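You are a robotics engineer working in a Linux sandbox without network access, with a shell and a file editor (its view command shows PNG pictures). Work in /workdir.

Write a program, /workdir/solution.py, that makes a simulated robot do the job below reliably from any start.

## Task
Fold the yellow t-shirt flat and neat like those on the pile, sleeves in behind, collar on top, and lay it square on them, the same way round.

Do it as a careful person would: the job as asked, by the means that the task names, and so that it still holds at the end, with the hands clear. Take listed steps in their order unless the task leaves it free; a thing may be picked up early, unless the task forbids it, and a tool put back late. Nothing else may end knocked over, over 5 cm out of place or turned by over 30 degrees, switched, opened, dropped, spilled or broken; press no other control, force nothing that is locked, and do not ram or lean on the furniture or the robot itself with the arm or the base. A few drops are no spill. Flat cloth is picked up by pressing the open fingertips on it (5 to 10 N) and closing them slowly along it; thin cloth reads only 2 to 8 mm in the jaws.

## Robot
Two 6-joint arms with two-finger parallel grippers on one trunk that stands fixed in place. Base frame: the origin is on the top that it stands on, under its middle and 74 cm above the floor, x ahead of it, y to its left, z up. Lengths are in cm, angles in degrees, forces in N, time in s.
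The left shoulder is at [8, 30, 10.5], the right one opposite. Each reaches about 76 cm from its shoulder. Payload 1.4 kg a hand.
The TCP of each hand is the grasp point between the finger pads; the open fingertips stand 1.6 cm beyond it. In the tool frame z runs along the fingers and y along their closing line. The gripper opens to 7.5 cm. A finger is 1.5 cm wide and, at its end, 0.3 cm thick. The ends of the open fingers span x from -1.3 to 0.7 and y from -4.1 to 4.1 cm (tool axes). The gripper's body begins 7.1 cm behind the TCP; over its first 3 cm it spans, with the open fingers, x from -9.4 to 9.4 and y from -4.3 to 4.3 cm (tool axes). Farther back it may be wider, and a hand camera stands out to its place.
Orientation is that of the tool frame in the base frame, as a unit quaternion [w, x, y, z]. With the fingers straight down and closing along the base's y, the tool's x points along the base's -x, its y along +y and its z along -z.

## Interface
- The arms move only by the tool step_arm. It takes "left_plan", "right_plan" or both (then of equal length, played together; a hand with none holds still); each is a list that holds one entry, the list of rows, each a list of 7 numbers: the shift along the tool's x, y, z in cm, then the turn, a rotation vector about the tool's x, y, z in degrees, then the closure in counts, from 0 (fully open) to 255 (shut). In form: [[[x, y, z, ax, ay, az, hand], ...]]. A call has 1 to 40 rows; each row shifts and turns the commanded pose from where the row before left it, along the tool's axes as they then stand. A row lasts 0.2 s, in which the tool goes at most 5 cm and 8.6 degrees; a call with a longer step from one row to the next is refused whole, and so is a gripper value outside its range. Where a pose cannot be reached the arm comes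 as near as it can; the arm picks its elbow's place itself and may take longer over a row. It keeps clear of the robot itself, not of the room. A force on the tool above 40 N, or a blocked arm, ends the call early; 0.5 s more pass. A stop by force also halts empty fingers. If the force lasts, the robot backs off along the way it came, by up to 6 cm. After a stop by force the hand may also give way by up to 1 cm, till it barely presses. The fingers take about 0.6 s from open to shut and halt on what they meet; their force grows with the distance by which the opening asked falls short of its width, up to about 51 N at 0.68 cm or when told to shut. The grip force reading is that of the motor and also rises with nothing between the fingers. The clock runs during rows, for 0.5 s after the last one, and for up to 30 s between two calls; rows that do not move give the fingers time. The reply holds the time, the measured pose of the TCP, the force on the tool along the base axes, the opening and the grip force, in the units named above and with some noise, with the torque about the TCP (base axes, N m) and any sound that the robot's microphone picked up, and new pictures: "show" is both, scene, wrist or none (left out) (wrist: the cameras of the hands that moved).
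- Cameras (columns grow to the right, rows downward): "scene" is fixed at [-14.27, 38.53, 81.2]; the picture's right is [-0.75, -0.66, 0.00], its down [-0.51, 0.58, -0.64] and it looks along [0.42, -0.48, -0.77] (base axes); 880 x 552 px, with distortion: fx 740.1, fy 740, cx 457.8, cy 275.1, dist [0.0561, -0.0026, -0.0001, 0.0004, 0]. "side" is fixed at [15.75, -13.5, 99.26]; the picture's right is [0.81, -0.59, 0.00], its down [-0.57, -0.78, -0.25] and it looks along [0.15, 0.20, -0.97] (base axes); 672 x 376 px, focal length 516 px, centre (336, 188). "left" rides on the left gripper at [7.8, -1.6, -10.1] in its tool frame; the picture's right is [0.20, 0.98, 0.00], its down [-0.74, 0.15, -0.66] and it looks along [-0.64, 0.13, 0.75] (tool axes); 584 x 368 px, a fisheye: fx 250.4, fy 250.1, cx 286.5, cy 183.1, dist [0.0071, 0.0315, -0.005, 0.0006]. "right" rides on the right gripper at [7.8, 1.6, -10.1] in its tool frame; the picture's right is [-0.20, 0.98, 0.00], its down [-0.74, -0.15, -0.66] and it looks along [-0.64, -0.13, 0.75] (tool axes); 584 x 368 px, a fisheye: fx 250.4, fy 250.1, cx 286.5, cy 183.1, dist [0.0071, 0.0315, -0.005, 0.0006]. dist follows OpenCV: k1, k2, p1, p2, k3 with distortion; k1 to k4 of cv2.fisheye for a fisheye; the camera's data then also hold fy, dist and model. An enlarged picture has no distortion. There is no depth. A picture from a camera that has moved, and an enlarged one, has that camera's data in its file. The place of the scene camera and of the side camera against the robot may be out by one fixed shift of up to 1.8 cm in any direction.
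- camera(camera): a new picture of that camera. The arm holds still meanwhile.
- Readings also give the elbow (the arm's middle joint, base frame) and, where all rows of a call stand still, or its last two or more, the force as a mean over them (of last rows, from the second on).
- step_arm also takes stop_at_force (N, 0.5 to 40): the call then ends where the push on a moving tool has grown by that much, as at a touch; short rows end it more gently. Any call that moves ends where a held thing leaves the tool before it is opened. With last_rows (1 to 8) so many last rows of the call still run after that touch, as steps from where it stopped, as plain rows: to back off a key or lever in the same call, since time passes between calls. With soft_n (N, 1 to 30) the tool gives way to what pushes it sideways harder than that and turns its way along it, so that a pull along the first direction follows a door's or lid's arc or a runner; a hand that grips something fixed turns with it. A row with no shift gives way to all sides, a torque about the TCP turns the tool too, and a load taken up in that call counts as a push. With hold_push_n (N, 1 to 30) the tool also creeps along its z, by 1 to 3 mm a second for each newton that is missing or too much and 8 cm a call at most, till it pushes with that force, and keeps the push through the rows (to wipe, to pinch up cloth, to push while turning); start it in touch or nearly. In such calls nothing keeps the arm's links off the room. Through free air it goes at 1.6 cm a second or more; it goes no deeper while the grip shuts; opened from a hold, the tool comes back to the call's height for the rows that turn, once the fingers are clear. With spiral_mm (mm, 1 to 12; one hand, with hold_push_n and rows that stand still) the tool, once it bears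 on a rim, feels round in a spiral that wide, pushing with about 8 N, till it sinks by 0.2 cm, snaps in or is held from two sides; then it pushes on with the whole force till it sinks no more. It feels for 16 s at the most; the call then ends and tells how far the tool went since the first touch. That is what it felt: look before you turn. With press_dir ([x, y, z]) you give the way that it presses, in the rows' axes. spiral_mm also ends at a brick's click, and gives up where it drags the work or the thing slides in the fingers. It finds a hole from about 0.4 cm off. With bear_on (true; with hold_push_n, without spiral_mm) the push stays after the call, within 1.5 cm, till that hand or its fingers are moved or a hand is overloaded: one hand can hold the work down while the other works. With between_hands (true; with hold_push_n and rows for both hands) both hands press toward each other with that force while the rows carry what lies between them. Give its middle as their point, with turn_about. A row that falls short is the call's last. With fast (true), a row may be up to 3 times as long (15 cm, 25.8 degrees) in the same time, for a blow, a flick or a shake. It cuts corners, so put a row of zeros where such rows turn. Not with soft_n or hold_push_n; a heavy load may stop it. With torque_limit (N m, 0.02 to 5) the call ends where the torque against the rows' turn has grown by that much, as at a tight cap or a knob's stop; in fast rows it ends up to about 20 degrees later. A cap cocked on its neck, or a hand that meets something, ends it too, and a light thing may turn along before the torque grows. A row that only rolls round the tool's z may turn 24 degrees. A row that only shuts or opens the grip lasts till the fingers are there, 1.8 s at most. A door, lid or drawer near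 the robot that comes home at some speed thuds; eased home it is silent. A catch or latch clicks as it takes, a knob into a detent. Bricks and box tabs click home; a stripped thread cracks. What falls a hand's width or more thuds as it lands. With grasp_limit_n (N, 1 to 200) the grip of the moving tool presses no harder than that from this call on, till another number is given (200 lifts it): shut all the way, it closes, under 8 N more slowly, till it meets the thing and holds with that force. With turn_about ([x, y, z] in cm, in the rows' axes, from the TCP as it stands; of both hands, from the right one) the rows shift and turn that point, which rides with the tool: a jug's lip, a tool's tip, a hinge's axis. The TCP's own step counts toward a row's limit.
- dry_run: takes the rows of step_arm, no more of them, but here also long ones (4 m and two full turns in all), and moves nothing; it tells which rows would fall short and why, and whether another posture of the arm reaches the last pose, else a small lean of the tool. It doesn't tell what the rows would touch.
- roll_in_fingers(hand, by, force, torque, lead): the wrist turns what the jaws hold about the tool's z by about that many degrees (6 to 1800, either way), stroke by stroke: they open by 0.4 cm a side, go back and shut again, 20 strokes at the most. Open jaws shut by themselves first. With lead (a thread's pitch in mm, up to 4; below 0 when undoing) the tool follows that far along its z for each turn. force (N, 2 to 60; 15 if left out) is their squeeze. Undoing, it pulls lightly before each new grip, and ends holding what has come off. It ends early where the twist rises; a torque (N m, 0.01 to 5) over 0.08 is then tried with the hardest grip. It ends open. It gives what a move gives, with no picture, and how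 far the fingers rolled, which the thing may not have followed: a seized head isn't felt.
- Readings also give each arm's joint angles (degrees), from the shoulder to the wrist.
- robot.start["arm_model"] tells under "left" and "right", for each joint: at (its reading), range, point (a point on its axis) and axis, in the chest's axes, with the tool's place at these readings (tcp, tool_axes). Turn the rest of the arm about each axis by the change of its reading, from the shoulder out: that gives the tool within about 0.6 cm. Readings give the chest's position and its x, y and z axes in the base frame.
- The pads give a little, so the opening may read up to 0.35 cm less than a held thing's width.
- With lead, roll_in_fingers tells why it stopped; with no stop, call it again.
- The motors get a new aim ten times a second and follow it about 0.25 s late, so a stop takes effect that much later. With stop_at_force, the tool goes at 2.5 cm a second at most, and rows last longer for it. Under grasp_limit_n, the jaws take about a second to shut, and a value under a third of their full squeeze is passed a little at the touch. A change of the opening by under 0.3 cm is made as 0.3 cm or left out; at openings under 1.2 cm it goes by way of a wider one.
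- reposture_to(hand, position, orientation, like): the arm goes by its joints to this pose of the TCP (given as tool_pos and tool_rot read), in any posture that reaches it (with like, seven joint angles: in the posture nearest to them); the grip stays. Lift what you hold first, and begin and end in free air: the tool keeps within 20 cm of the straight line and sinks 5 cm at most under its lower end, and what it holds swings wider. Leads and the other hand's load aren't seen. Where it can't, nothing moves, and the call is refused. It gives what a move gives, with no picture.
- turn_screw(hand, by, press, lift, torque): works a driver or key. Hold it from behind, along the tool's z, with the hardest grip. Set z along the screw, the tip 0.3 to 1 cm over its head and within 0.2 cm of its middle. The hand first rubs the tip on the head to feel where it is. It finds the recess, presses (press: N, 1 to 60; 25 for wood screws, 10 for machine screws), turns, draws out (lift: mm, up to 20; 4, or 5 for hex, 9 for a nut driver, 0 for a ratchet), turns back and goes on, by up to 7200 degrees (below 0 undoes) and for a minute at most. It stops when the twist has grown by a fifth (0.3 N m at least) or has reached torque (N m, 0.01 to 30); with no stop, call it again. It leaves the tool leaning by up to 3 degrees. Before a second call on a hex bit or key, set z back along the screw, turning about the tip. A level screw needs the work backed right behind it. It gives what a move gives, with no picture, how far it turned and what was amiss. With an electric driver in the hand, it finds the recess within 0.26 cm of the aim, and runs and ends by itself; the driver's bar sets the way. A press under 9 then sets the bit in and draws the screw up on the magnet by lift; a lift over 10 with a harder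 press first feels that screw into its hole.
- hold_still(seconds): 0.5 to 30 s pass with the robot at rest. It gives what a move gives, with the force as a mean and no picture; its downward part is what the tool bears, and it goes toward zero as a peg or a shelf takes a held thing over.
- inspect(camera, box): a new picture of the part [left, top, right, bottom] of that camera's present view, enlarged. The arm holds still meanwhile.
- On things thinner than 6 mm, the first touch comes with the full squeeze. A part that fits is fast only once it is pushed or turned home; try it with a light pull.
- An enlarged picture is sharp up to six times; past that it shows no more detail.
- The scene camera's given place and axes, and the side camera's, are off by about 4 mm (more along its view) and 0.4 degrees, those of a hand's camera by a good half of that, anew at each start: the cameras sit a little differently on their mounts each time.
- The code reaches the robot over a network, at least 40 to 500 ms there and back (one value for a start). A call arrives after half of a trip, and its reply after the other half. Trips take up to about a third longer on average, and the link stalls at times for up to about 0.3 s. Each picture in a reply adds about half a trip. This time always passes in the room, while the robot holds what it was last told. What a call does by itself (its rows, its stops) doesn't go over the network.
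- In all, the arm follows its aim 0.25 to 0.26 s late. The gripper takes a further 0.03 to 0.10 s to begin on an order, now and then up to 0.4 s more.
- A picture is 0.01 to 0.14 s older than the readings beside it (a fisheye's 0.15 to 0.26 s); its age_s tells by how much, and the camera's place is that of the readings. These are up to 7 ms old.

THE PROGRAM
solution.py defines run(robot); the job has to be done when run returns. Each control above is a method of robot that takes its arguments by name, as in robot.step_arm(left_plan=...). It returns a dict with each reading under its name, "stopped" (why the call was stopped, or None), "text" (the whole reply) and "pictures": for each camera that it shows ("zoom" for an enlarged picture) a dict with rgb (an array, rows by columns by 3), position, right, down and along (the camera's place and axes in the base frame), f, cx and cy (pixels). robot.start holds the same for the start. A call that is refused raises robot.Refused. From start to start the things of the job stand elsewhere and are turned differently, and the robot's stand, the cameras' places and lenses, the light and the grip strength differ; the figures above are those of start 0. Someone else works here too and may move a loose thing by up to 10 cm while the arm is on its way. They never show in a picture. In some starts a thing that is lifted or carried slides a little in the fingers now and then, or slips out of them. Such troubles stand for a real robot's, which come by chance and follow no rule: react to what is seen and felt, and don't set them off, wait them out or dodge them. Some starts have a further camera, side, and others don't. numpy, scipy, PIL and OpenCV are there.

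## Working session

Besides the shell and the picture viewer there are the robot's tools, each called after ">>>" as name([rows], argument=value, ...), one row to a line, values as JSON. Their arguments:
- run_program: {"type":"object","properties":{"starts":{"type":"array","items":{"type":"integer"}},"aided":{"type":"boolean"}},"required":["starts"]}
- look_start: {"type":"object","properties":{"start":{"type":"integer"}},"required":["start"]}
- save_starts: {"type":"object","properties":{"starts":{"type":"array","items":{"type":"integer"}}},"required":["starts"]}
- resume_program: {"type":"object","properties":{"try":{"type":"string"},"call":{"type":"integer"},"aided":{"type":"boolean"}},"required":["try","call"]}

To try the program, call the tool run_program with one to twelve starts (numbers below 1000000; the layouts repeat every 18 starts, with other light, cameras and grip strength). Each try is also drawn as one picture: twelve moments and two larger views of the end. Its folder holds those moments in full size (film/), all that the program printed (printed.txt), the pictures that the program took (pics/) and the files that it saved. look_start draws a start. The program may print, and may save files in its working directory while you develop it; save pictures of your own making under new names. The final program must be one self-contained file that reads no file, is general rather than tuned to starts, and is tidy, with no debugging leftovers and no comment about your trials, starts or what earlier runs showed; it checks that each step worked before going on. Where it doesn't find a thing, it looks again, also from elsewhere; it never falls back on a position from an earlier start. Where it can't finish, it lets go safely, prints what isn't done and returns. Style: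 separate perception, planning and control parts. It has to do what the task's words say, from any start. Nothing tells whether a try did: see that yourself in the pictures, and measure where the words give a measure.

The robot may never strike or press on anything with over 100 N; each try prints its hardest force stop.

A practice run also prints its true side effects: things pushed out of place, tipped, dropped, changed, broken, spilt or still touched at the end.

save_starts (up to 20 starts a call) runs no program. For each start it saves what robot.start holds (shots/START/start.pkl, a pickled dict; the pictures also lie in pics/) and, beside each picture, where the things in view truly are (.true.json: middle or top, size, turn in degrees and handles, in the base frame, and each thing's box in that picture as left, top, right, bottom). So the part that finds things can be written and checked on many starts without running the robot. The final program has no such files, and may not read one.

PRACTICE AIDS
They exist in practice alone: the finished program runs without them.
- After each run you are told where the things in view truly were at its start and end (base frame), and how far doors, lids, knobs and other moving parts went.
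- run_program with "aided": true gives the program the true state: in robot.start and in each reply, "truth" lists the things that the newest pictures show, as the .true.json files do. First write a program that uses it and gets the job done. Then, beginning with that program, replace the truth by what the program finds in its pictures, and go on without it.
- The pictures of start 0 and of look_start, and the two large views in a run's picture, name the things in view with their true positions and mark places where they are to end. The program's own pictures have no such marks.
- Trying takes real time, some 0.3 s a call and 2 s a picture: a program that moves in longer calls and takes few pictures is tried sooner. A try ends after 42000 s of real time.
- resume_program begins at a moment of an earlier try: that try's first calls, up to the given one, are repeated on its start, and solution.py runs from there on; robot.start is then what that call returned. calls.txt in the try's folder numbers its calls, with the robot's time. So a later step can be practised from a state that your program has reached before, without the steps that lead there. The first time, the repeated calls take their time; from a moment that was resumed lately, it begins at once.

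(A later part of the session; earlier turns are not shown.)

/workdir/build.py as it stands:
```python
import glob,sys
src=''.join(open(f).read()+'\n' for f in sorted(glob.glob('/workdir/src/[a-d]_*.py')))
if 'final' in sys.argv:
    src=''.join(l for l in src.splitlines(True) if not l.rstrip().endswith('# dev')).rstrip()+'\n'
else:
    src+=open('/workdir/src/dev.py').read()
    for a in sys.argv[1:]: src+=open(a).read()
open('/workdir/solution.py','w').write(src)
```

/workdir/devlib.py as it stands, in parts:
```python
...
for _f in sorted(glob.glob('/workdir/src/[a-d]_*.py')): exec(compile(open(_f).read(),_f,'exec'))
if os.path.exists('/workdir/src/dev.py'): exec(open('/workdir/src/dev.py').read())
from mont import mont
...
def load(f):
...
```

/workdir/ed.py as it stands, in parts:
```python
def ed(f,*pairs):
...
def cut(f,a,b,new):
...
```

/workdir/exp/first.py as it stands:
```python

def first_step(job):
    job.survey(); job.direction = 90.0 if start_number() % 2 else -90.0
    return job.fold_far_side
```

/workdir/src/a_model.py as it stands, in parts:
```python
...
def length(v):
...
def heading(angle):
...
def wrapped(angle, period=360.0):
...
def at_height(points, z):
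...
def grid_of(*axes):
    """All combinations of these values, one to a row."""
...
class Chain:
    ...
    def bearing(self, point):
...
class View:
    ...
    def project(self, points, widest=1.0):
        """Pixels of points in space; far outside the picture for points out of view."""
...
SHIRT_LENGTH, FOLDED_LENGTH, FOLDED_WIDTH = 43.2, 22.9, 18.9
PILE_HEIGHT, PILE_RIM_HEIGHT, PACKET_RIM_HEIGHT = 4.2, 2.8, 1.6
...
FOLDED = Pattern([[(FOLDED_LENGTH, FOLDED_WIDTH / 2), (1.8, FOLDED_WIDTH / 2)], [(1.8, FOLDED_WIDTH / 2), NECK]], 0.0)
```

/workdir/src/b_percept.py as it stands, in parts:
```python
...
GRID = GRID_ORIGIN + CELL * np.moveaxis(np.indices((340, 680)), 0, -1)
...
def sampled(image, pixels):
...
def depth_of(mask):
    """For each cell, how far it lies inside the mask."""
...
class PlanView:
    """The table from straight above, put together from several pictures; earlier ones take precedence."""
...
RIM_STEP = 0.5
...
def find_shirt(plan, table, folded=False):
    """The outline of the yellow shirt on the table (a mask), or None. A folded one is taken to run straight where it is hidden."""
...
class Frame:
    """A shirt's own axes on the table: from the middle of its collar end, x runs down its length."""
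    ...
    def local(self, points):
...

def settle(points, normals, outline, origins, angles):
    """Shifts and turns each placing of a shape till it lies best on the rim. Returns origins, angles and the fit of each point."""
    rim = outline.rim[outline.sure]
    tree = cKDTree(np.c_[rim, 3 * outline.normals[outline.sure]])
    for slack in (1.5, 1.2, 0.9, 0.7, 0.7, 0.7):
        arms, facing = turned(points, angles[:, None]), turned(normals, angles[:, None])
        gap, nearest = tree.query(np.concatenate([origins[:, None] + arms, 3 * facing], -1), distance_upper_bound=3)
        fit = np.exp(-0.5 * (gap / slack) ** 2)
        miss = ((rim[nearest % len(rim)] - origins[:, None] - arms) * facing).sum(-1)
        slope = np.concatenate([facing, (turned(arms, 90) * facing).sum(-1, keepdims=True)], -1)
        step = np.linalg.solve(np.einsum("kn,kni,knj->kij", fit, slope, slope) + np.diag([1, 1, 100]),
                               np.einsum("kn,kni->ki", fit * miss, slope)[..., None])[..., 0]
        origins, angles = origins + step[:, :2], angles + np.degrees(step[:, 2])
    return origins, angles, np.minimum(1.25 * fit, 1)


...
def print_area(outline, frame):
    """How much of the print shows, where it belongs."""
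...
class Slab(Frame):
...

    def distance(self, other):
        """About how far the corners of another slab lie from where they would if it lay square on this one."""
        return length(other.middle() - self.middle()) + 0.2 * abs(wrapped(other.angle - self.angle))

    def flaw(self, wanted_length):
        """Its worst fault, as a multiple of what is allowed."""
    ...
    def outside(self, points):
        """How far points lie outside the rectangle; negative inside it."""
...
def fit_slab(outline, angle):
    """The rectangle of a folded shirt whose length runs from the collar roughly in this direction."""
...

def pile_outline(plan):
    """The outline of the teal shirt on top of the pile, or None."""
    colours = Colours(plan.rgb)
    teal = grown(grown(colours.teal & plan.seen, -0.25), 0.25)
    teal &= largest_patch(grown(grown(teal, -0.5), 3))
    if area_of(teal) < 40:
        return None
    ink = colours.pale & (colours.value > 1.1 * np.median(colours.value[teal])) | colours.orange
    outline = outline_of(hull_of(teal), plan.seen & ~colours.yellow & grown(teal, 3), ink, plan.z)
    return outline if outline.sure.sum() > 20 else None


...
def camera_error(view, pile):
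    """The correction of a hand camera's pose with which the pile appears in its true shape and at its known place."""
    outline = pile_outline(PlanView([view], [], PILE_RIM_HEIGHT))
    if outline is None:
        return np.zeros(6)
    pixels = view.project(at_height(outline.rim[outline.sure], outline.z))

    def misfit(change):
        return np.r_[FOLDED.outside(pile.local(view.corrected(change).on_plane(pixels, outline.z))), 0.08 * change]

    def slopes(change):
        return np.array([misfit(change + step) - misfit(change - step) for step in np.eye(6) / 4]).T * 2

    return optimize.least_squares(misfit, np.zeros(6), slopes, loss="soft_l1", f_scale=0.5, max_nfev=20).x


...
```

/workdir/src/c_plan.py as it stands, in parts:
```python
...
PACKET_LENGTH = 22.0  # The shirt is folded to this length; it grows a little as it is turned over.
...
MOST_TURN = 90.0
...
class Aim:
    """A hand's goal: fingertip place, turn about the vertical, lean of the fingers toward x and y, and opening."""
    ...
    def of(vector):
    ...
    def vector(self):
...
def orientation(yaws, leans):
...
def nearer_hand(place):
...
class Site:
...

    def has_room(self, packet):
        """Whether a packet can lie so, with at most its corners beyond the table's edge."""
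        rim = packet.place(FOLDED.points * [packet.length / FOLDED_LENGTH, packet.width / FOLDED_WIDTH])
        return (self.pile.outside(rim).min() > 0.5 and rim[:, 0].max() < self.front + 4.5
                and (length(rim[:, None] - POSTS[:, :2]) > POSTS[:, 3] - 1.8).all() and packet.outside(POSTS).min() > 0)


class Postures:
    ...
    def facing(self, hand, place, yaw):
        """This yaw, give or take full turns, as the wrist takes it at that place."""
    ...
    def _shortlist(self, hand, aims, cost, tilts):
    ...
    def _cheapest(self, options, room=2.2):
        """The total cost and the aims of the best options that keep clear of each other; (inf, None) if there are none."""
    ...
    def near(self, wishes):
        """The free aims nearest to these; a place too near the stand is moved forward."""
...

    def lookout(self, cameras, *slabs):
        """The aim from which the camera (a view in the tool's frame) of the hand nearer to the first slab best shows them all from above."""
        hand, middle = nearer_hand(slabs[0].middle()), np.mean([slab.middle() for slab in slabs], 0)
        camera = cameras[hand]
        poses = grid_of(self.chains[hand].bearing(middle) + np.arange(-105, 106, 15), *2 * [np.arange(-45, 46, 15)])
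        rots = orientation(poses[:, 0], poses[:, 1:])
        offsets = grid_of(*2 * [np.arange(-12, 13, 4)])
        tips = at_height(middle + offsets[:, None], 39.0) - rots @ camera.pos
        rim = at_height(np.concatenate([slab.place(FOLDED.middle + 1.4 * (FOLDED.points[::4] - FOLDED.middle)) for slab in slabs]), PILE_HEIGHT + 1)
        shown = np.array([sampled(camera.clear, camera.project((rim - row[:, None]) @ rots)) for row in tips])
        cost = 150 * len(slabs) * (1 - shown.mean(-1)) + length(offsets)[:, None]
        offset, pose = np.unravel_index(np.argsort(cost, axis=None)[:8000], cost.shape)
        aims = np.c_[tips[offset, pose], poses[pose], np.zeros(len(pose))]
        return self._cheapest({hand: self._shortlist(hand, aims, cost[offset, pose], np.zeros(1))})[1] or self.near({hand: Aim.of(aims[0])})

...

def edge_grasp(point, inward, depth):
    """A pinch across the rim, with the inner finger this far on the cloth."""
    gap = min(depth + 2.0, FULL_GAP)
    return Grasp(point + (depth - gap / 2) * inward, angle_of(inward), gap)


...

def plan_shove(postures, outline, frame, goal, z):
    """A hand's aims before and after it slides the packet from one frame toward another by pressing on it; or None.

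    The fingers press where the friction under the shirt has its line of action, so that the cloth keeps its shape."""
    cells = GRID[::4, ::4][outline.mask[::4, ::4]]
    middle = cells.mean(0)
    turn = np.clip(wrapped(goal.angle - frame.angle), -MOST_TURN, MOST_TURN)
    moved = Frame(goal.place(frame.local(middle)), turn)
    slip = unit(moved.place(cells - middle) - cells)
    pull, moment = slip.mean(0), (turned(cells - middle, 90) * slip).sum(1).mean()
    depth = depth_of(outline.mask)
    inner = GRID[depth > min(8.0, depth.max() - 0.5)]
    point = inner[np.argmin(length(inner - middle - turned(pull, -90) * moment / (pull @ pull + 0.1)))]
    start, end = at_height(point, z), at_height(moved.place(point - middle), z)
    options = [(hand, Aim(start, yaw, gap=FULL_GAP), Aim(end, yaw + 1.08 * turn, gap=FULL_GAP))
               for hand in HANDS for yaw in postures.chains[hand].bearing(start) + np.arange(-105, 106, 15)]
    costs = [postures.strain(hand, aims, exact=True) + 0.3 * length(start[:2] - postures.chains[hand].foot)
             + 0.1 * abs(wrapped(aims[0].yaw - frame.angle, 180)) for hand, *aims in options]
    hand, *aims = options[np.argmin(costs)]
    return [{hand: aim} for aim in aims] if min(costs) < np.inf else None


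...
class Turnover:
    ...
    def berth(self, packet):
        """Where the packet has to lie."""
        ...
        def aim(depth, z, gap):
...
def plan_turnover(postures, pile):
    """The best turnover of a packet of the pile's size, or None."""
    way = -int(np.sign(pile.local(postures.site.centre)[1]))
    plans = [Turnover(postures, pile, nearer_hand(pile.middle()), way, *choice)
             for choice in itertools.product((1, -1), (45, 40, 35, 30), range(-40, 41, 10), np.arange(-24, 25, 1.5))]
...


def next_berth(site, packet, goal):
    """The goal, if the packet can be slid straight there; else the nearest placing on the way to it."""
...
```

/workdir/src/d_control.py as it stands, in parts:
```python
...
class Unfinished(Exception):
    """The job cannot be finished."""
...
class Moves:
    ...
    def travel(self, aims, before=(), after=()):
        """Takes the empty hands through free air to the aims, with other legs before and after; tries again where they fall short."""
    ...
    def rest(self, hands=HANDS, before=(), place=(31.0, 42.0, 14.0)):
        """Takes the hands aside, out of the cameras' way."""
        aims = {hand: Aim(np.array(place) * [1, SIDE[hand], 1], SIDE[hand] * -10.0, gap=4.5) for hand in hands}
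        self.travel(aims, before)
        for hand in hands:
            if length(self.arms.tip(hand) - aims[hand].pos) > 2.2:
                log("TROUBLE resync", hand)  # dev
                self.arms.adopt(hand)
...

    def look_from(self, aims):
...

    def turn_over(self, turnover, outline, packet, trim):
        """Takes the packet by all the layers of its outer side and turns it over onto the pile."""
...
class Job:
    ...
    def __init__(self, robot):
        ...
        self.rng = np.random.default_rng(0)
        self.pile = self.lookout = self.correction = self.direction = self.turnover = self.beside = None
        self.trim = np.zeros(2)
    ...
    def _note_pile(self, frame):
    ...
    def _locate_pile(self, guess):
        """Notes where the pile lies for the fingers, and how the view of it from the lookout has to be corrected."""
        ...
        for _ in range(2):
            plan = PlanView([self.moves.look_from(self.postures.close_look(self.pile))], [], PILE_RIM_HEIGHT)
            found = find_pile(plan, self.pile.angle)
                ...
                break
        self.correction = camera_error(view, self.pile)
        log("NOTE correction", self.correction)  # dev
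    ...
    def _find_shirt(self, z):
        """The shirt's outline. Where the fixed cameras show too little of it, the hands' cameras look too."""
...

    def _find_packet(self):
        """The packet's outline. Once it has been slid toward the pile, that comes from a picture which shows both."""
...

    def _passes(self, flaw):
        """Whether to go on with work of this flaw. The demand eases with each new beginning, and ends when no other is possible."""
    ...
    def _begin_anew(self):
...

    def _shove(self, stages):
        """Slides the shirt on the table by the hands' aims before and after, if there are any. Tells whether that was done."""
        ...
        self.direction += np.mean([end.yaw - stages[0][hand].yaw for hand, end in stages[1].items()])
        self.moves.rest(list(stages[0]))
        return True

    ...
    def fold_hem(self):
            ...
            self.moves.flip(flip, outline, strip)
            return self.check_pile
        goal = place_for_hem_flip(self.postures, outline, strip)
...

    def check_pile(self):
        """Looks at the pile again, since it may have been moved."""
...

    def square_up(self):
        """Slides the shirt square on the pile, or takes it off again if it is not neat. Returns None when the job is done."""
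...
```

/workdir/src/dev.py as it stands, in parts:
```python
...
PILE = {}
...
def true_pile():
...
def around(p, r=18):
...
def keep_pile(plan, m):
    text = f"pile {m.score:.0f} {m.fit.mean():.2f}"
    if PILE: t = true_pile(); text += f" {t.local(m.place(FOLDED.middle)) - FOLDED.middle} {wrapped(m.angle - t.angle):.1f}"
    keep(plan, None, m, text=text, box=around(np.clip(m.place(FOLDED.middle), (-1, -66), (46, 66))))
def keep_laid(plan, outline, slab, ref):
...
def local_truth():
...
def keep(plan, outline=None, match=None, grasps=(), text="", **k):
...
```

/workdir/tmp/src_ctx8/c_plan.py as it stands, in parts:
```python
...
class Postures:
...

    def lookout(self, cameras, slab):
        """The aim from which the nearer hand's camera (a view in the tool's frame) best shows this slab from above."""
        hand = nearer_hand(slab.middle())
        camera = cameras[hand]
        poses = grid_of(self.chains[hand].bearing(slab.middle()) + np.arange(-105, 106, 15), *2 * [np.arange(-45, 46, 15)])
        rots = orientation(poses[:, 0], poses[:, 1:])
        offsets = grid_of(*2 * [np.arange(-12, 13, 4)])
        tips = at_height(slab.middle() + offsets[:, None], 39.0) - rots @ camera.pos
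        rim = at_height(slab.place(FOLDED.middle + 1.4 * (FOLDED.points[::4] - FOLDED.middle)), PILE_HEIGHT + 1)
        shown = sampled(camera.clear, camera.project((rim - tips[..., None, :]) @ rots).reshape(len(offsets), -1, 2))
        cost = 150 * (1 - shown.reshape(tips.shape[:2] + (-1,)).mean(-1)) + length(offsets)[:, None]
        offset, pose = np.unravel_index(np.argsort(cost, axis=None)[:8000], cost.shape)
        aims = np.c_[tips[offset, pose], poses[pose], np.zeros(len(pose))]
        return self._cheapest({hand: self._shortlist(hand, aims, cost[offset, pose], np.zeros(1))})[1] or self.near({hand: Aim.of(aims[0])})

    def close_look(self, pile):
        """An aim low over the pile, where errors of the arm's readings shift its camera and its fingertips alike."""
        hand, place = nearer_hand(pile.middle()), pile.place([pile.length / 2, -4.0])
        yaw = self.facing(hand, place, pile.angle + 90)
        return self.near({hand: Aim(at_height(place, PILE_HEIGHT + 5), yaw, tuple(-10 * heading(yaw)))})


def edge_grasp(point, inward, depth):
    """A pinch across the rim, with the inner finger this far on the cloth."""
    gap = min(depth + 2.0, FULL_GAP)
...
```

View /workdir/tmp/a.jpg

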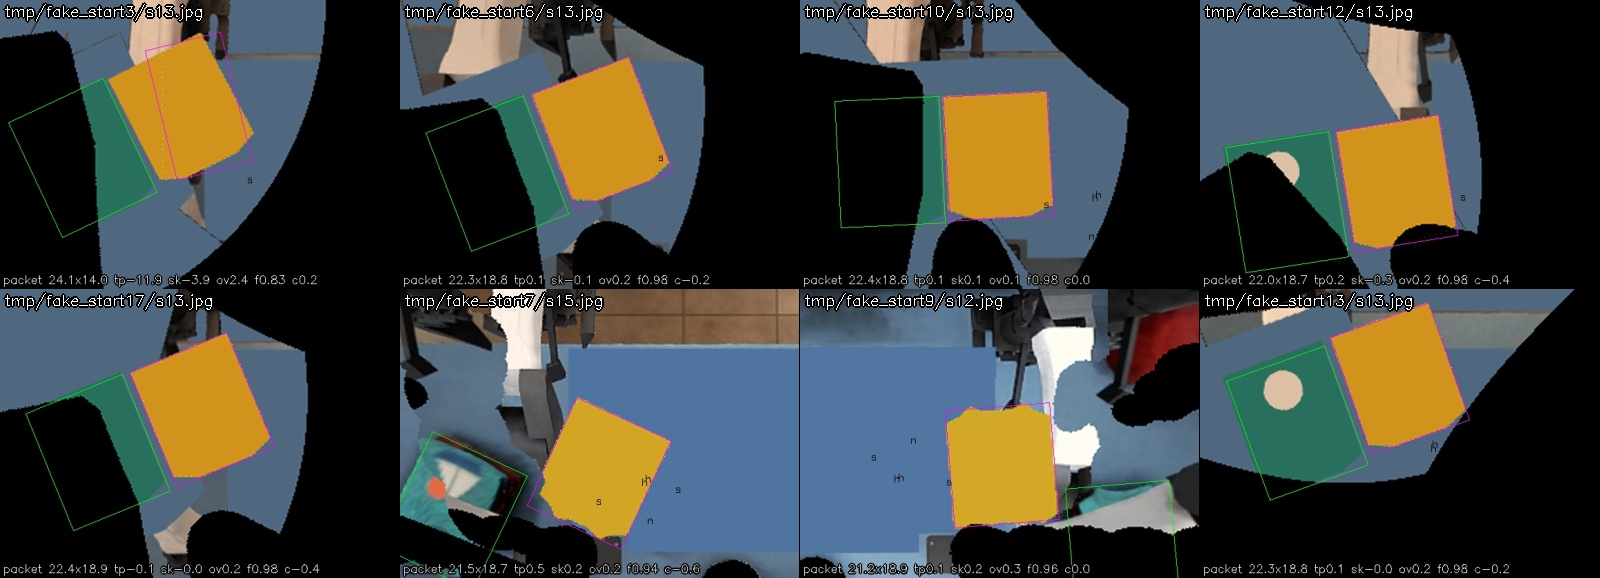

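```bash
cd /workdir && python mont.py tmp/a.jpg 6 290 $(for s in 42 43 44 45 46 47 48 49 50; do grep -E "== s.. pile" runs/031_start$s/log.txt | head -2 | cut -c4-6 | sed "s#^#runs/031_start$s/#; s#\$#.jpg#"; done); grep -h "NOTE correction" runs/031_*/log.txt; grep -h "^site" runs/031_*/log.txt | cut -c1-80
```

```text
NOTE correction [ 1.1 -4.7  0.5 -4.8  0.7  0. ]
NOTE correction [-0.6  2.6  0.4  1.4  0.5  0.4]
NOTE correction [-4.   1.2  0.4  0.9  1.2  0.1]
NOTE correction [ 1.3  1.5 -0.3  0.6 -0.6  1.2]
NOTE correction [-1.8  3.2  1.2  1.9  1.7  1.2]
NOTE correction [-0.8 -4.5 -1.7 -2.7  0.3  1.3]
NOTE correction [-2.   1.4  0.9  0.8  1.3  1.1]
NOTE correction [ 0.  -7.1 -1.8 -3.4  1.3  1. ]
NOTE correction [ 2.6 -2.3  0.9 -4.6  0.1 -0.4]
NOTE correction [-1.7 -7.4  0.3 -6.2  2.3  0.4]
NOTE correction [-0.8  4.4  1.6  4.  -0.6  0.5]
NOTE correction [-4.9 -1.4 -1.  -2.3  2.6  0.1]
site 49.5 (np.float64(-32.0), np.float64(32.0)) Slab(origin=array([12.7, 47.6]),
site 44.75 (np.float64(-32.0), np.float64(32.0)) Slab(origin=array([ 3.5, 56.3])
site 49.5 (np.float64(-32.0), np.float64(32.0)) Slab(origin=array([19.6, 49.1]),
site 54.75 (np.float64(-32.0), np.float64(32.0)) Slab(origin=array([ 17.7, -54.8
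site 45.0 (np.float64(-32.0), np.float64(29.25)) Slab(origin=array([13.2, 44.9])
site 44.5 (np.float64(-32.0), np.float64(19.25)) Slab(origin=array([15.7, 34.6])
site 44.75 (np.float64(-32.0), np.float64(32.0)) Slab(origin=array([ 5.5, 55.7])
site 49.75 (np.float64(-32.0), np.float64(17.25)) Slab(origin=array([19.1, 32.7]
site 49.5 (np.float64(-32.0), np.float64(31.0)) Slab(origin=array([10.1, 46.8]),
site 45.0 (np.float64(-32.0), np.float64(30.0)) Slab(origin=array([13. , 45.6]),
site 50.5 (np.float64(-32.0), np.float64(21.0)) Slab(origin=array([18.4, 39.4]),
site 44.75 (np.float64(-32.0), np.float64(32.0)) Slab(origin=array([13.2, 52.8])
```

View /workdir/tmp/a.jpg

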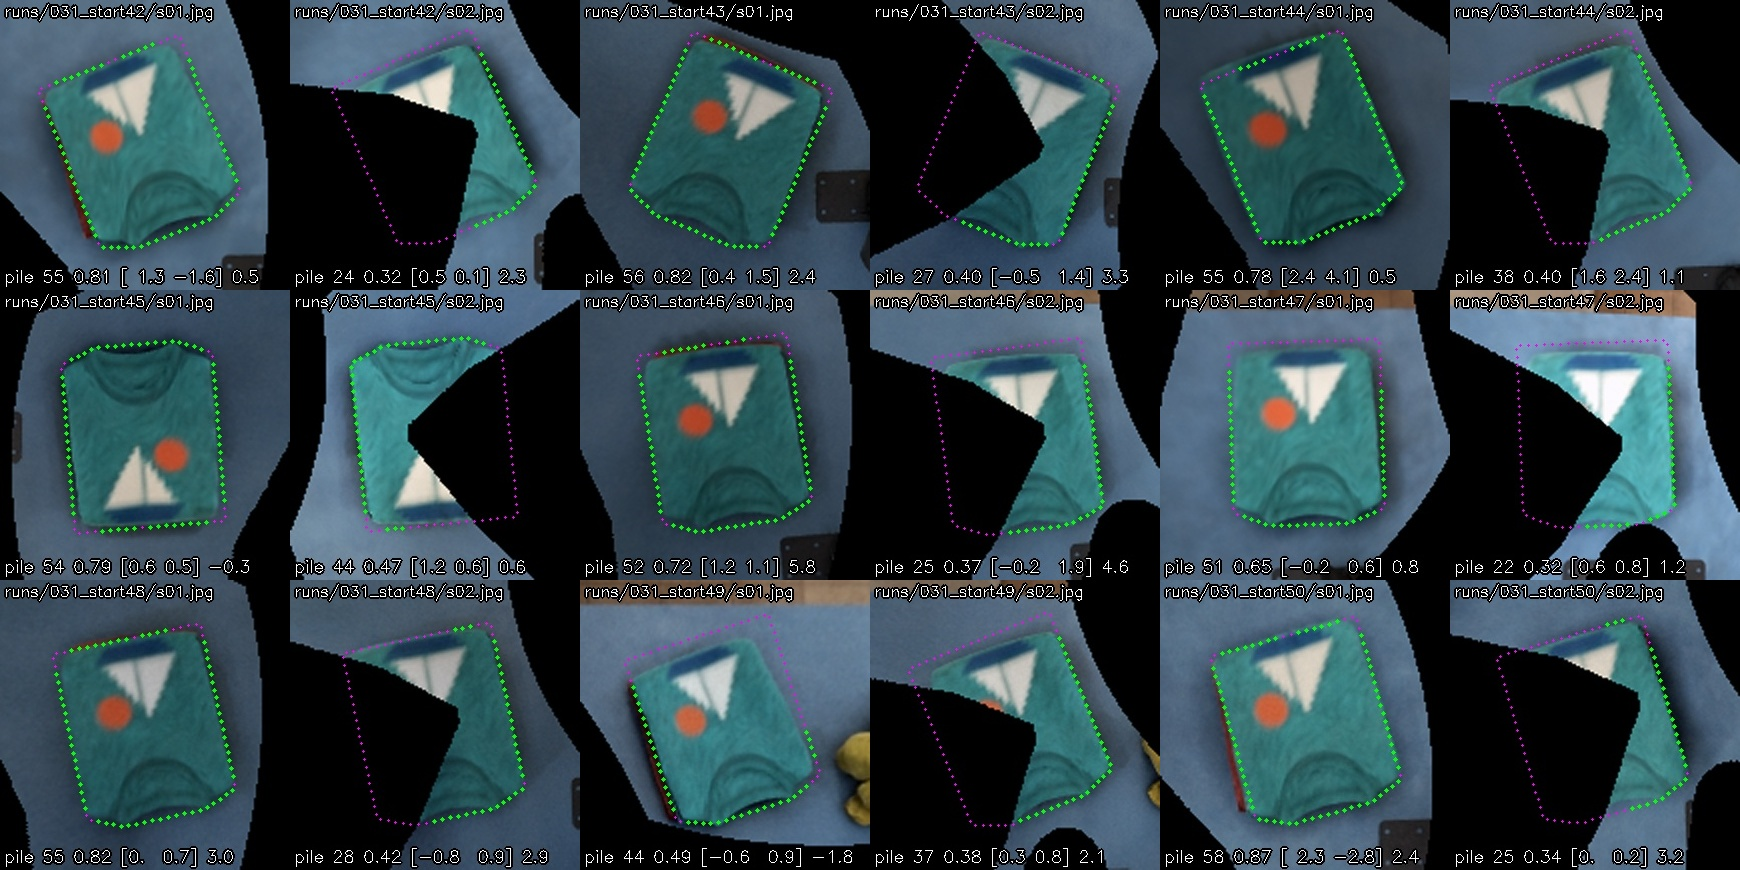

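```bash
cd /workdir && cat > tmp/e1.py <<'E'
from ed import *
cut('c','    def lookout(self, cameras, *slabs):','def edge_grasp','''    def lookout(self, cameras, slab):
        """The aim from which the nearer hand's camera (a view in the tool's frame) best shows this slab from above."""
        hand = nearer_hand(slab.middle())
        camera = cameras[hand]
        poses = grid_of(self.chains[hand].bearing(slab.middle()) + np.arange(-105, 106, 15), *2 * [np.arange(-45, 46, 15)])
        rots = orientation(poses[:, 0], poses[:, 1:])
        offsets = grid_of(*2 * [np.arange(-12, 13, 4)])
        tips = at_height(slab.middle() + offsets[:, None], 39.0) - rots @ camera.pos
        rim = at_height(slab.place(FOLDED.middle + 1.4 * (FOLDED.points[::4] - FOLDED.middle)), PILE_HEIGHT + 1)
        shown = sampled(camera.clear, camera.project((rim - tips[..., None, :]) @ rots).reshape(len(offsets), -1, 2))
        cost = 150 * (1 - shown.reshape(tips.shape[:2] + (-1,)).mean(-1)) + length(offsets)[:, None]
        offset, pose = np.unravel_index(np.argsort(cost, axis=None)[:8000], cost.shape)
        aims = np.c_[tips[offset, pose], poses[pose], np.zeros(len(pose))]
        return self._cheapest({hand: self._shortlist(hand, aims, cost[offset, pose], np.zeros(1))})[1] or self.near({hand: Aim.of(aims[0])})

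    def close_look(self, slab, rim_height):
        """An aim low over a folded shirt, where errors of the arm's readings shift its camera and its fingertips alike."""
        hand, side = nearer_hand(self.site.pile.middle()), self.site.open_side()
        place = slab.middle() + 4.0 * heading(self.site.pile.angle + 90 * side)
        yaw = self.facing(hand, place, self.site.pile.angle - 90 * side)
        return self.near({hand: Aim(at_height(place, rim_height + 6.4), yaw, tuple(-10 * heading(yaw)))})


''')
ed('c','''    def has_room(self, packet):''','''    def open_side(self):
        """The sign of y, in the pile's frame, on its side toward the middle of the table."""
        return 1 if self.pile.local(self.centre)[1] > 0 else -1

    def has_room(self, packet):''',
"packet.place(FOLDED.points * [packet.length / FOLDED_LENGTH, packet.width / FOLDED_WIDTH])","packet.place(packet.rim())",
"    way = -int(np.sign(pile.local(postures.site.centre)[1]))\n","",
"nearer_hand(pile.middle()), way, *choice)","nearer_hand(pile.middle()), -postures.site.open_side(), *choice)",
"def plan_shove(postures, outline, frame, goal, z):","def plan_shove(postures, packet, goal):",
"slides the packet from one frame toward another by","slides the packet toward a goal by",
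'''    cells = GRID[::4, ::4][outline.mask[::4, ::4]]
    middle = cells.mean(0)
    turn = np.clip(wrapped(goal.angle - frame.angle), -MOST_TURN, MOST_TURN)
    moved = Frame(goal.place(frame.local(middle)), turn)
''','''    depth, middle = -packet.outside(GRID), packet.middle()
    cells, inner = GRID[depth > 0], GRID[depth > min(8.0, depth.max() - 0.5)]
    turn = np.clip(wrapped(goal.angle - packet.angle), -MOST_TURN, MOST_TURN)
    moved = Frame(goal.middle(), turn)
''','''    depth = depth_of(outline.mask)
    inner = GRID[depth > min(8.0, depth.max() - 0.5)]
''','',"at_height(point, z), at_height(moved.place(point - middle), z)","at_height(point, 0.6), at_height(moved.place(point - middle), 0.6)",
"aims[0].yaw - frame.angle","aims[0].yaw - packet.angle")
ed('b','''    if outline is None:
        return np.zeros(6)
''','',"def settle(points, normals, outline, origins, angles):","def settle(points, normals, outline, origins, angles, tolerance=0.7):",
"for slack in (1.5, 1.2, 0.9, 0.7, 0.7, 0.7):","for slack in np.maximum([1.5, 1.2, 0.9, 0, 0, 0], tolerance):",
'''    def distance(self, other):''','''    def rim(self):
        """The points of the folded pattern, scaled to its size."""
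        return FOLDED.points * [self.length / FOLDED_LENGTH, self.width / FOLDED_WIDTH]

    def distance(self, other):''',
'''def pile_outline(plan):''','''def relocate(slab, outline):
    """The slab, moved onto an outline that shows part of it; None if there is no such outline near it."""
    if outline is None or outline.sure.sum() < 20:
        return None
    tries = grid_of(*2 * [np.arange(-6, 7, 3)], np.arange(-20, 21, 10))
    middles, angles, fit = settle(slab.rim() - [slab.length / 2, 0], FOLDED.normals, outline,
                                  slab.middle() + tries[:, :2], slab.angle + tries[:, 2], 1.5)
    best = np.argmax(fit.sum(1))
    log("NOTE relocate", fit[best].mean().round(2), (fit[best].sum() / outline.sure.sum() / RIM_STEP).round(2))  # dev
    return slab.moved(middles[best], angles[best]) if fit[best].sum() > max(22, 0.55 * outline.sure.sum() * RIM_STEP) else None


def pile_outline(plan):''')
cut('d','    def _find_packet(self):','    def _passes','''    def _sight_packet(self, guess):
        """The packet, located in the same way as the pile, if it lies near this guess; else None."""
        for _ in range(2):
            plan = PlanView([self.moves.look_from(self.postures.close_look(guess, PACKET_RIM_HEIGHT))], [], PACKET_RIM_HEIGHT)
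            found = relocate(guess, find_shirt(plan, guess.outside(GRID) < 10))
            keep(plan, find_shirt(plan, guess.outside(GRID) < 10), slab=found, text="close", also=guess, box=around(np.clip(guess.middle(), (-1, -66), (46, 66)))); local_truth()  # dev
            if found is None or length(found.middle() - guess.middle()) < 3:
                break
            guess = found
        return found

''')
cut('d','''            plan = PlanView([self.moves.look_from(self.postures.close_look(self.pile))]''','        self.correction = camera_error','''            guess = self.pile
            plan = PlanView([self.moves.look_from(self.postures.close_look(guess, PILE_RIM_HEIGHT))], [], PILE_RIM_HEIGHT)
            self._note_pile(relocate(guess, pile_outline(plan)) or guess)
            keep_pile(plan, self.pile)  # dev
            if length(self.pile.middle() - guess.middle()) < 2:
                break
''')
cut('d','    def check_pile(self):','    def square_up','''    def check_packet(self):
        """Checks the packet's shape, and looks at the pile again, since it may have been moved."""
        self.moves.rest()
        outline = self._find_shirt(PACKET_RIM_HEIGHT)
        self.packet = fit_slab(outline, self.direction)
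        keep(self.plan, outline, slab=self.packet, text="packet")  # dev
        if self.pile.outside(self.packet.middle()) < 0:
            return self.square_up
        if not self._passes(self.packet.flaw(PACKET_LENGTH)) or print_area(outline, self.packet) > 20:
            return self._begin_anew()
        self._locate_pile(self.pile)
        self.turnover = plan_turnover(self.postures, self.pile)
        if self.turnover is None:
            raise Unfinished("the shirt is folded, but there is no room beside the pile to turn it onto it")
        log("NOTE turnover", (self.turnover.roll, self.turnover.slant, self.turnover.skew, self.turnover.offset))  # dev
        self.sighted = True
        return self.carry

    def carry(self):
        """Slides the packet beside the pile, turns it face up and lays it on the pile."""
        packet = self.packet if self.repeats == 0 else self.misses < 3 and self._sight_packet(self.packet)
        if not packet:
            return self.check_packet
        berth, self.packet, self.direction = self.turnover.berth(packet), packet, packet.angle
        log("NOTE berth", berth.local(packet.middle()) - [packet.length / 2, 0], wrapped(packet.angle - berth.angle))  # dev
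        if self.repeats and berth.distance(packet) < 1.4 + 0.3 * self.repeats:
            self.moves.turn_over(self.turnover, packet, self.trim)
            return self.square_up
        self.packet = next_berth(self.postures.site, packet, berth)
        return self.carry if self._shove(plan_shove(self.postures, packet, self.packet), self.turnover.hand) else self._begin_anew()

''')
ed('d',"        self.sighted = True\n","","self.turnover = self.beside = None","self.packet = self.turnover = None","return self.check_pile","return self.check_packet",
"def turn_over(self, turnover, outline, packet, trim):","def turn_over(self, turnover, packet, trim):",
"def _shove(self, stages):","def _shove(self, stages, staying=None):",
"        self.moves.rest(list(stages[0]))\n","        if staying not in stages[0]:\n            self.moves.rest(list(stages[0]))\n",
'''gap=4.5) for hand in hands}
        self.travel(aims, before)
''','''gap=4.5) for hand in hands}
        if before or any(length(self.arms.aim[hand].vector() - aims[hand].vector()) > 0 for hand in hands):
            self.travel(aims, before)
''')
s=open('src/dev.py').read()
s=s.replace('''    text = f"pile {m.score:.0f} {m.fit.mean():.2f}"''','''    text = f"pile {m.score:.0f} {m.fit.mean():.2f}" if hasattr(m, "fit") else "pile"''').replace('''keep(plan, None, m, text=text,''','''keep(plan, None, m if hasattr(m, "fit") else None, also=None if hasattr(m, "fit") else m, text=text,''')
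open('src/dev.py','w').write(s)
E
PYTHONPATH=. python tmp/e1.py; cat > tmp/t7.py <<'E'
exec(open('devlib.py').read())
import re
log=lambda *a: print(*a,end=' ')
for s in range(42,54):
    d=f'runs/031_start{s}/'; L=open(d+'log.txt').read(); m=re.search(r'truth pile (\[.*?\]) (\S+)',L); PILE.update(centre=eval(m[1]),yaw=float(m[2])); t=true_pile()
    z=np.load(d+'s02.npz'); p=PlanView([],[],PILE_RIM_HEIGHT); p.rgb,p.seen=z['rgb'],z['seen']
    r=relocate(t.moved(t.middle()+[3,-3],t.angle+12),pile_outline(p)); print(s,r and (t.local(r.middle())-FOLDED.middle,round(r.angle-t.angle,1)))
E
python tmp/t7.py; python build.py exp/first.py && for i in 3 6 7 9 13 11; do echo == $i; timeout 280 python fake.py $i first,strip,pack,piled 2>&1 | tail -20; grep -E "STEP|TROUBLE" tmp/fake_start$i/log.txt | head -20| tr '\n' ' '; echo; done;  python mont.py tmp/a.jpg 6 280 $(for i in 3 6 7 9 13 11; do grep -E "== s.. close" tmp/fake_start$i/log.txt | tail -2 | cut -c4-6 | sed "s#^#tmp/fake_start$i/#; s#\$#.jpg#"; done)
```

```text
NOTE relocate 0.44 0.89 42 (array([0.2, 0.2]), np.float64(1.5))
NOTE relocate 0.49 0.89 43 (array([-0.6,  1.4]), np.float64(2.5))
NOTE relocate 0.5 0.89 44 (array([1.4, 2.4]), np.float64(0.0))
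NOTE relocate 0.57 1.03 45 (array([1.2, 0.6]), np.float64(-0.1))
NOTE relocate 0.47 0.91 46 (array([-0.5,  1.9]), np.float64(2.3))
NOTE relocate 0.44 0.92 47 (array([0.2, 0.8]), np.float64(-0.4))
NOTE relocate 0.5 0.91 48 (array([-0.9,  0.9]), np.float64(2.7))
NOTE relocate 0.47 0.86 49 (array([-0.1,  0.8]), np.float64(0.1))
NOTE relocate 0.45 0.94 50 (array([0. , 0.2]), np.float64(3.9))
NOTE relocate 0.94 1.07 51 (array([ 0.6, -1.9]), np.float64(-0.2))
NOTE relocate 0.5 0.9 52 (array([1.1, 0.9]), np.float64(-3.1))
NOTE relocate 0.5 0.91 53 (array([-0.1,  3. ]), np.float64(0.6))
== 3
shove left [18. 12. -0.] [13. 16.  0.] -4
shove right [ 18. -15.  -0.] [ 11. -11.  -0.] -4
shove left [23. 16. -0.] [29. 11. -0.] 24
shove right [ 21. -11.  -0.] [ 38. -15.  -1.] 24
shove left [ 32. -13.  -1.] [34. 30. -0.] -90
shove left [34. 28. -0.] [34. 35. -0.] 0
STEP fold_far_side 7.6 STEP fold_far_side 15.2 STEP fold_hem 25.8 STEP fold_hem 34.2 STEP check_packet 45.8 STEP carry 52.8 STEP carry 62.8 STEP carry 71.8 STEP square_up 94.2 
== 6
shove left [27. 10. -0.] [38. 15. -1.] -22
shove right [ 28. -17.  -0.] [ 29. -11.  -0.] -22
shove left [35. 14. -1.] [29. 25. -0.] 97
shove left [33. 24. -0.] [32. 31. -0.] 43
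shove left [30. 29. -0.] [30. 33. -0.] 0
STEP fold_far_side 8.0 STEP fold_hem 18.6 STEP fold_hem 26.6 STEP check_packet 38.2 STEP carry 45.2 STEP carry 53.0 STEP carry 62.0 STEP carry 70.6 STEP square_up 93.0 
== 7
shove left [17. 11. -0.] [13. 16.  0.] -7
shove right [ 18. -16.  -0.] [ 11. -11.  -0.] -7
shove left [23. 16. -0.] [29. 11. -0.] 24
shove right [ 21. -11.  -0.] [ 38. -15.  -1.] 24
shove right [ 31. -14.  -0.] [21. 16. -1.] -97
t 69.8 left STAND [19. 19. -0.] 0.1
shove left [18. 15. -0.] [20. 24.  0.] -48
shove left [22. 21. -0.] [22. 24.  0.] 2
STEP fold_far_side 9.2 STEP fold_far_side 16.8 STEP fold_hem 27.4 STEP fold_hem 35.8 STEP check_packet 47.6 STEP carry 53.8 STEP carry 64.4 STEP carry 73.0 STEP carry 81.6 STEP square_up 105.0 
== 9
shove left [26. 12. -0.] [29. 10. -0.] 18
shove right [ 27. -15.  -0.] [ 38. -15.  -1.] 18
shove right [ 31. -13.  -1.] [ 27. -35.  -0.] 82
shove right [ 29. -34.  -0.] [ 22. -33.   0.] -1
STEP fold_far_side 10.2 STEP fold_hem 21.0 STEP fold_hem 28.8 STEP check_packet 40.8 STEP carry 47.0 STEP carry 54.4 STEP carry 63.4 STEP square_up 87.4 
== 13
shove left [18. 10. -0.] [18. 12. -0.] -7
shove right [ 19. -17.  -0.] [ 16. -15.  -0.] -7
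shove left [28. 12. -0.] [29. 11. -0.] 24
shove right [ 26. -15.  -0.] [ 38. -15.  -1.] 24
shove left [ 31. -13.  -1.] [38. 12. -1.] -95
shove left [37. 10. -1.] [37. 16. -1.] -1
STEP fold_far_side 7.4 STEP fold_far_side 14.8 STEP fold_hem 25.4 STEP fold_hem 33.2 STEP check_packet 45.2 STEP carry 53.0 STEP carry 61.4 STEP carry 70.0 STEP square_up 92.8 
== 11
shove left [16. 10. -0.] [13. 15.  0.] -5
shove right [ 17. -17.   0.] [ 11. -12.  -0.] -5
shove left [23. 15. -0.] [29. 11. -0.] 24
shove right [ 21. -12.  -0.] [ 38. -15.  -1.] 24
shove right [ 31. -14.  -0.] [27.  6. -1.] -97
shove left [26.  4. -1.] [26. 14. -0.] -20
STEP fold_far_side 8.6 STEP fold_far_side 16.2 STEP fold_hem 26.8 STEP fold_hem 35.2 STEP check_packet 46.8 STEP carry 52.6 STEP carry 62.2 STEP carry 70.6 STEP square_up 92.6 
```

View /workdir/tmp/a.jpg

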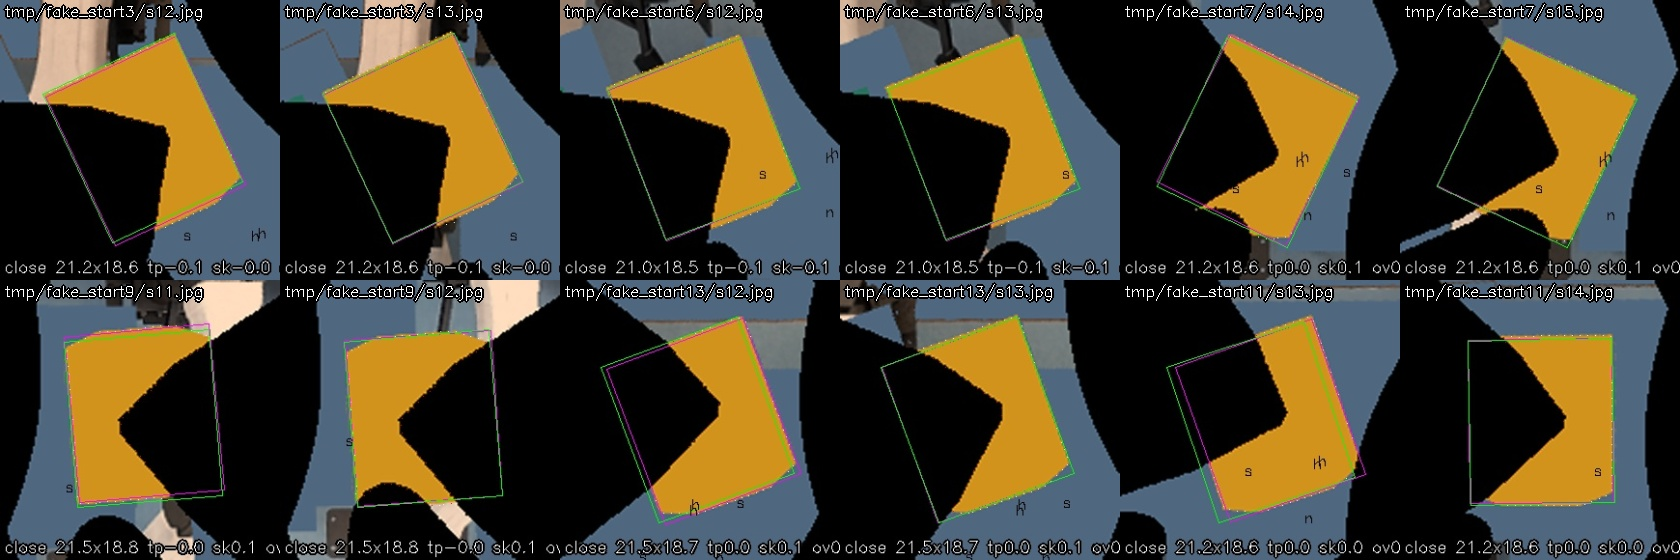

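```bash
cd /workdir && python build.py
```

```text
(no output)
```

>>> run_program(starts=[54,55,56,61,63,67], aided=true)

```text
start 54: the program ran to its end; ended at 273 s after 113 calls; force stops 0; side effects: none; picture: runs/039_start54/film.png
truly, at the start (base frame, cm): yellow t-shirt middle [24.2, 17.5, 3.6], its own corners (two of the hem, then the upper outer ends) [[24.3, 18.5, 2.4], [23.5, 18.8, 0.1], [24.7, 12.7, 0.1], [17.4, 25.2, 0.1]], the middle of its top edge [17.5, 15.3, 0.5], 18% lying open; folded teal t-shirt middle [24.0, 51.3, 3.1], turned 87.0 degrees; folded red t-shirt middle [24.2, 52.4, 1.0], turned 85.0 degrees
truly, at the end (base frame, cm): yellow t-shirt middle [26.8, -2.3, 0.5], its own corners (two of the hem, then the upper outer ends) [[38.7, 20.5, 0.2], [16.9, 16.6, 1.8], [22.5, -15.3, 0.9], [49.6, -11.7, 1.0]], the middle of its top edge [26.2, -22.4, 0.5], 83% lying open; folded teal t-shirt middle [24.0, 51.3, 3.1], turned 87.0 degrees; folded red t-shirt middle [24.2, 52.4, 1.0], turned 85.0 degrees
Not done: cap.

start 55: the program ran to its end; ended at 237 s after 132 calls; force stops 0; side effects: none; picture: runs/039_start55/film.png
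truly, at the start (base frame, cm): yellow t-shirt middle [21.8, 1.8, 3.6], its own corners (two of the hem, then the upper outer ends) [[22.5, 2.5, 2.4], [22.0, 3.2, 0.1], [19.4, -2.4, 0.1], [20.8, 11.9, 0.1]], the middle of its top edge [15.1, 3.9, 0.5], 18% lying open; folded teal t-shirt middle [29.3, 37.1, 3.1], turned 97.0 degrees
truly, at the end (base frame, cm): yellow t-shirt middle [32.1, 37.2, 5.2], its own corners (two of the hem, then the upper outer ends) [[23.0, 31.0, 4.3], [22.3, 42.3, 5.1], [30.3, 33.7, 5.3], [27.8, 39.5, 5.3]], the middle of its top edge [20.7, 35.9, 4.3], 29% lying open; folded teal t-shirt middle [29.0, 38.5, 3.1], turned 97.0 degrees; folded red t-shirt middle [29.0, 37.8, 1.0], turned 94.0 degrees

start 56: the program ran to its end; ended at 280 s after 121 calls; force stops 0; side effects: none; picture: runs/039_start56/film.png
truly, at the start (base frame, cm): yellow t-shirt middle [18.4, 9.7, 3.6], its own corners (two of the hem, then the upper outer ends) [[18.7, 10.7, 2.4], [17.9, 11.1, 0.1], [18.0, 4.9, 0.1], [13.1, 18.4, 0.1]], the middle of its top edge [11.4, 8.7, 0.5], 18% lying open; folded teal t-shirt middle [22.6, 55.8, 3.1], turned 79.0 degrees; folded red t-shirt middle [22.9, 57.0, 1.0], turned 76.0 degrees
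truly, at the end (base frame, cm): yellow t-shirt middle [22.8, 2.1, 0.7], its own corners (two of the hem, then the upper outer ends) [[15.1, -24.0, 1.1], [33.8, -12.6, 0.2], [38.1, 21.8, 0.6], [21.2, 4.4, 0.1]], the middle of its top edge [14.1, 19.5, 0.2], 73% lying open; folded teal t-shirt middle [22.6, 55.8, 3.1], turned 79.0 degrees; folded red t-shirt middle [22.9, 57.0, 1.0], turned 76.0 degrees
Not done: cap.

start 61: the program ran to its end; ended at 210 s after 117 calls; force stops 0; side effects: none; picture: runs/039_start61/film.png
truly, at the start (base frame, cm): yellow t-shirt middle [19.2, 14.5, 3.6], its own corners (two of the hem, then the upper outer ends) [[19.7, 15.4, 2.4], [19.1, 16.0, 0.1], [17.9, 9.9, 0.1], [15.8, 24.2, 0.1]], the middle of its top edge [12.2, 15.0, 0.5], 18% lying open; folded teal t-shirt middle [14.0, 50.5, 3.1], turned 65.0 degrees; folded red t-shirt middle [14.6, 50.7, 1.0], turned 63.0 degrees
truly, at the end (base frame, cm): yellow t-shirt middle [16.2, 49.7, 5.5], its own corners (two of the hem, then the upper outer ends) [[7.3, 44.5, 4.6], [7.7, 57.5, 4.4], [11.6, 47.5, 6.4], [13.5, 55.3, 4.7]], the middle of its top edge [5.6, 46.6, 4.5], 26% lying open; folded teal t-shirt middle [14.0, 50.5, 3.1], turned 65.0 degrees; folded red t-shirt middle [14.6, 50.7, 1.0], turned 63.0 degrees

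start 63: the program ran to its end; ended at 272 s after 143 calls; force stops 1, the hardest at 209 N; side effects: none; picture: runs/039_start63/film.png
truly, at the start (base frame, cm): yellow t-shirt middle [20.6, -13.6, 3.6], its own corners (two of the hem, then the upper outer ends) [[19.7, -14.2, 2.4], [20.0, -15.0, 0.1], [23.8, -10.1, 0.1], [19.3, -23.8, 0.1]], the middle of its top edge [26.7, -17.2, 0.5], 18% lying open; sun cap middle [43.0, -64.0, 4.7], turned -20.0 degrees; folded teal t-shirt middle [7.5, -55.1, 3.1], turned -85.0 degrees; folded red t-shirt middle [7.7, -55.7, 1.0], turned -88.0 degrees
truly, at the end (base frame, cm): yellow t-shirt middle [30.4, -5.6, 1.8], its own corners (two of the hem, then the upper outer ends) [[26.4, -24.7, 1.0], [27.2, -12.8, 1.2], [28.1, 6.3, 0.7], [23.0, -2.4, 2.2]], the middle of its top edge [33.2, 10.6, 0.7], 28% lying open
Not done: cap.

start 67: the program ran to its end; ended at 288 s after 127 calls; force stops 1, the hardest at 40 N; side effects: none; picture: runs/039_start67/film.png
truly, at the start (base frame, cm): yellow t-shirt middle [25.9, 9.7, 3.6], its own corners (two of the hem, then the upper outer ends) [[26.0, 10.7, 2.4], [25.2, 11.0, 0.1], [26.3, 4.9, 0.1], [19.2, 17.5, 0.1]], the middle of its top edge [19.1, 7.6, 0.5], 18% lying open; folded teal t-shirt middle [30.0, 35.5, 3.1], turned 110.0 degrees; folded red t-shirt middle [29.7, 36.1, 1.0], turned 107.0 degrees
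truly, at the end (base frame, cm): yellow t-shirt middle [24.4, -6.8, 0.7], its own corners (two of the hem, then the upper outer ends) [[35.3, -24.9, 0.2], [18.6, -30.3, 0.5], [30.0, -0.5, 2.7], [41.3, 4.1, 0.7]], the middle of its top edge [17.4, 13.6, 1.3], 65% lying open; folded teal t-shirt middle [30.0, 35.5, 3.1], turned 110.0 degrees; folded red t-shirt middle [29.7, 36.1, 1.0], turned 107.0 degrees
Not done: cap.
```

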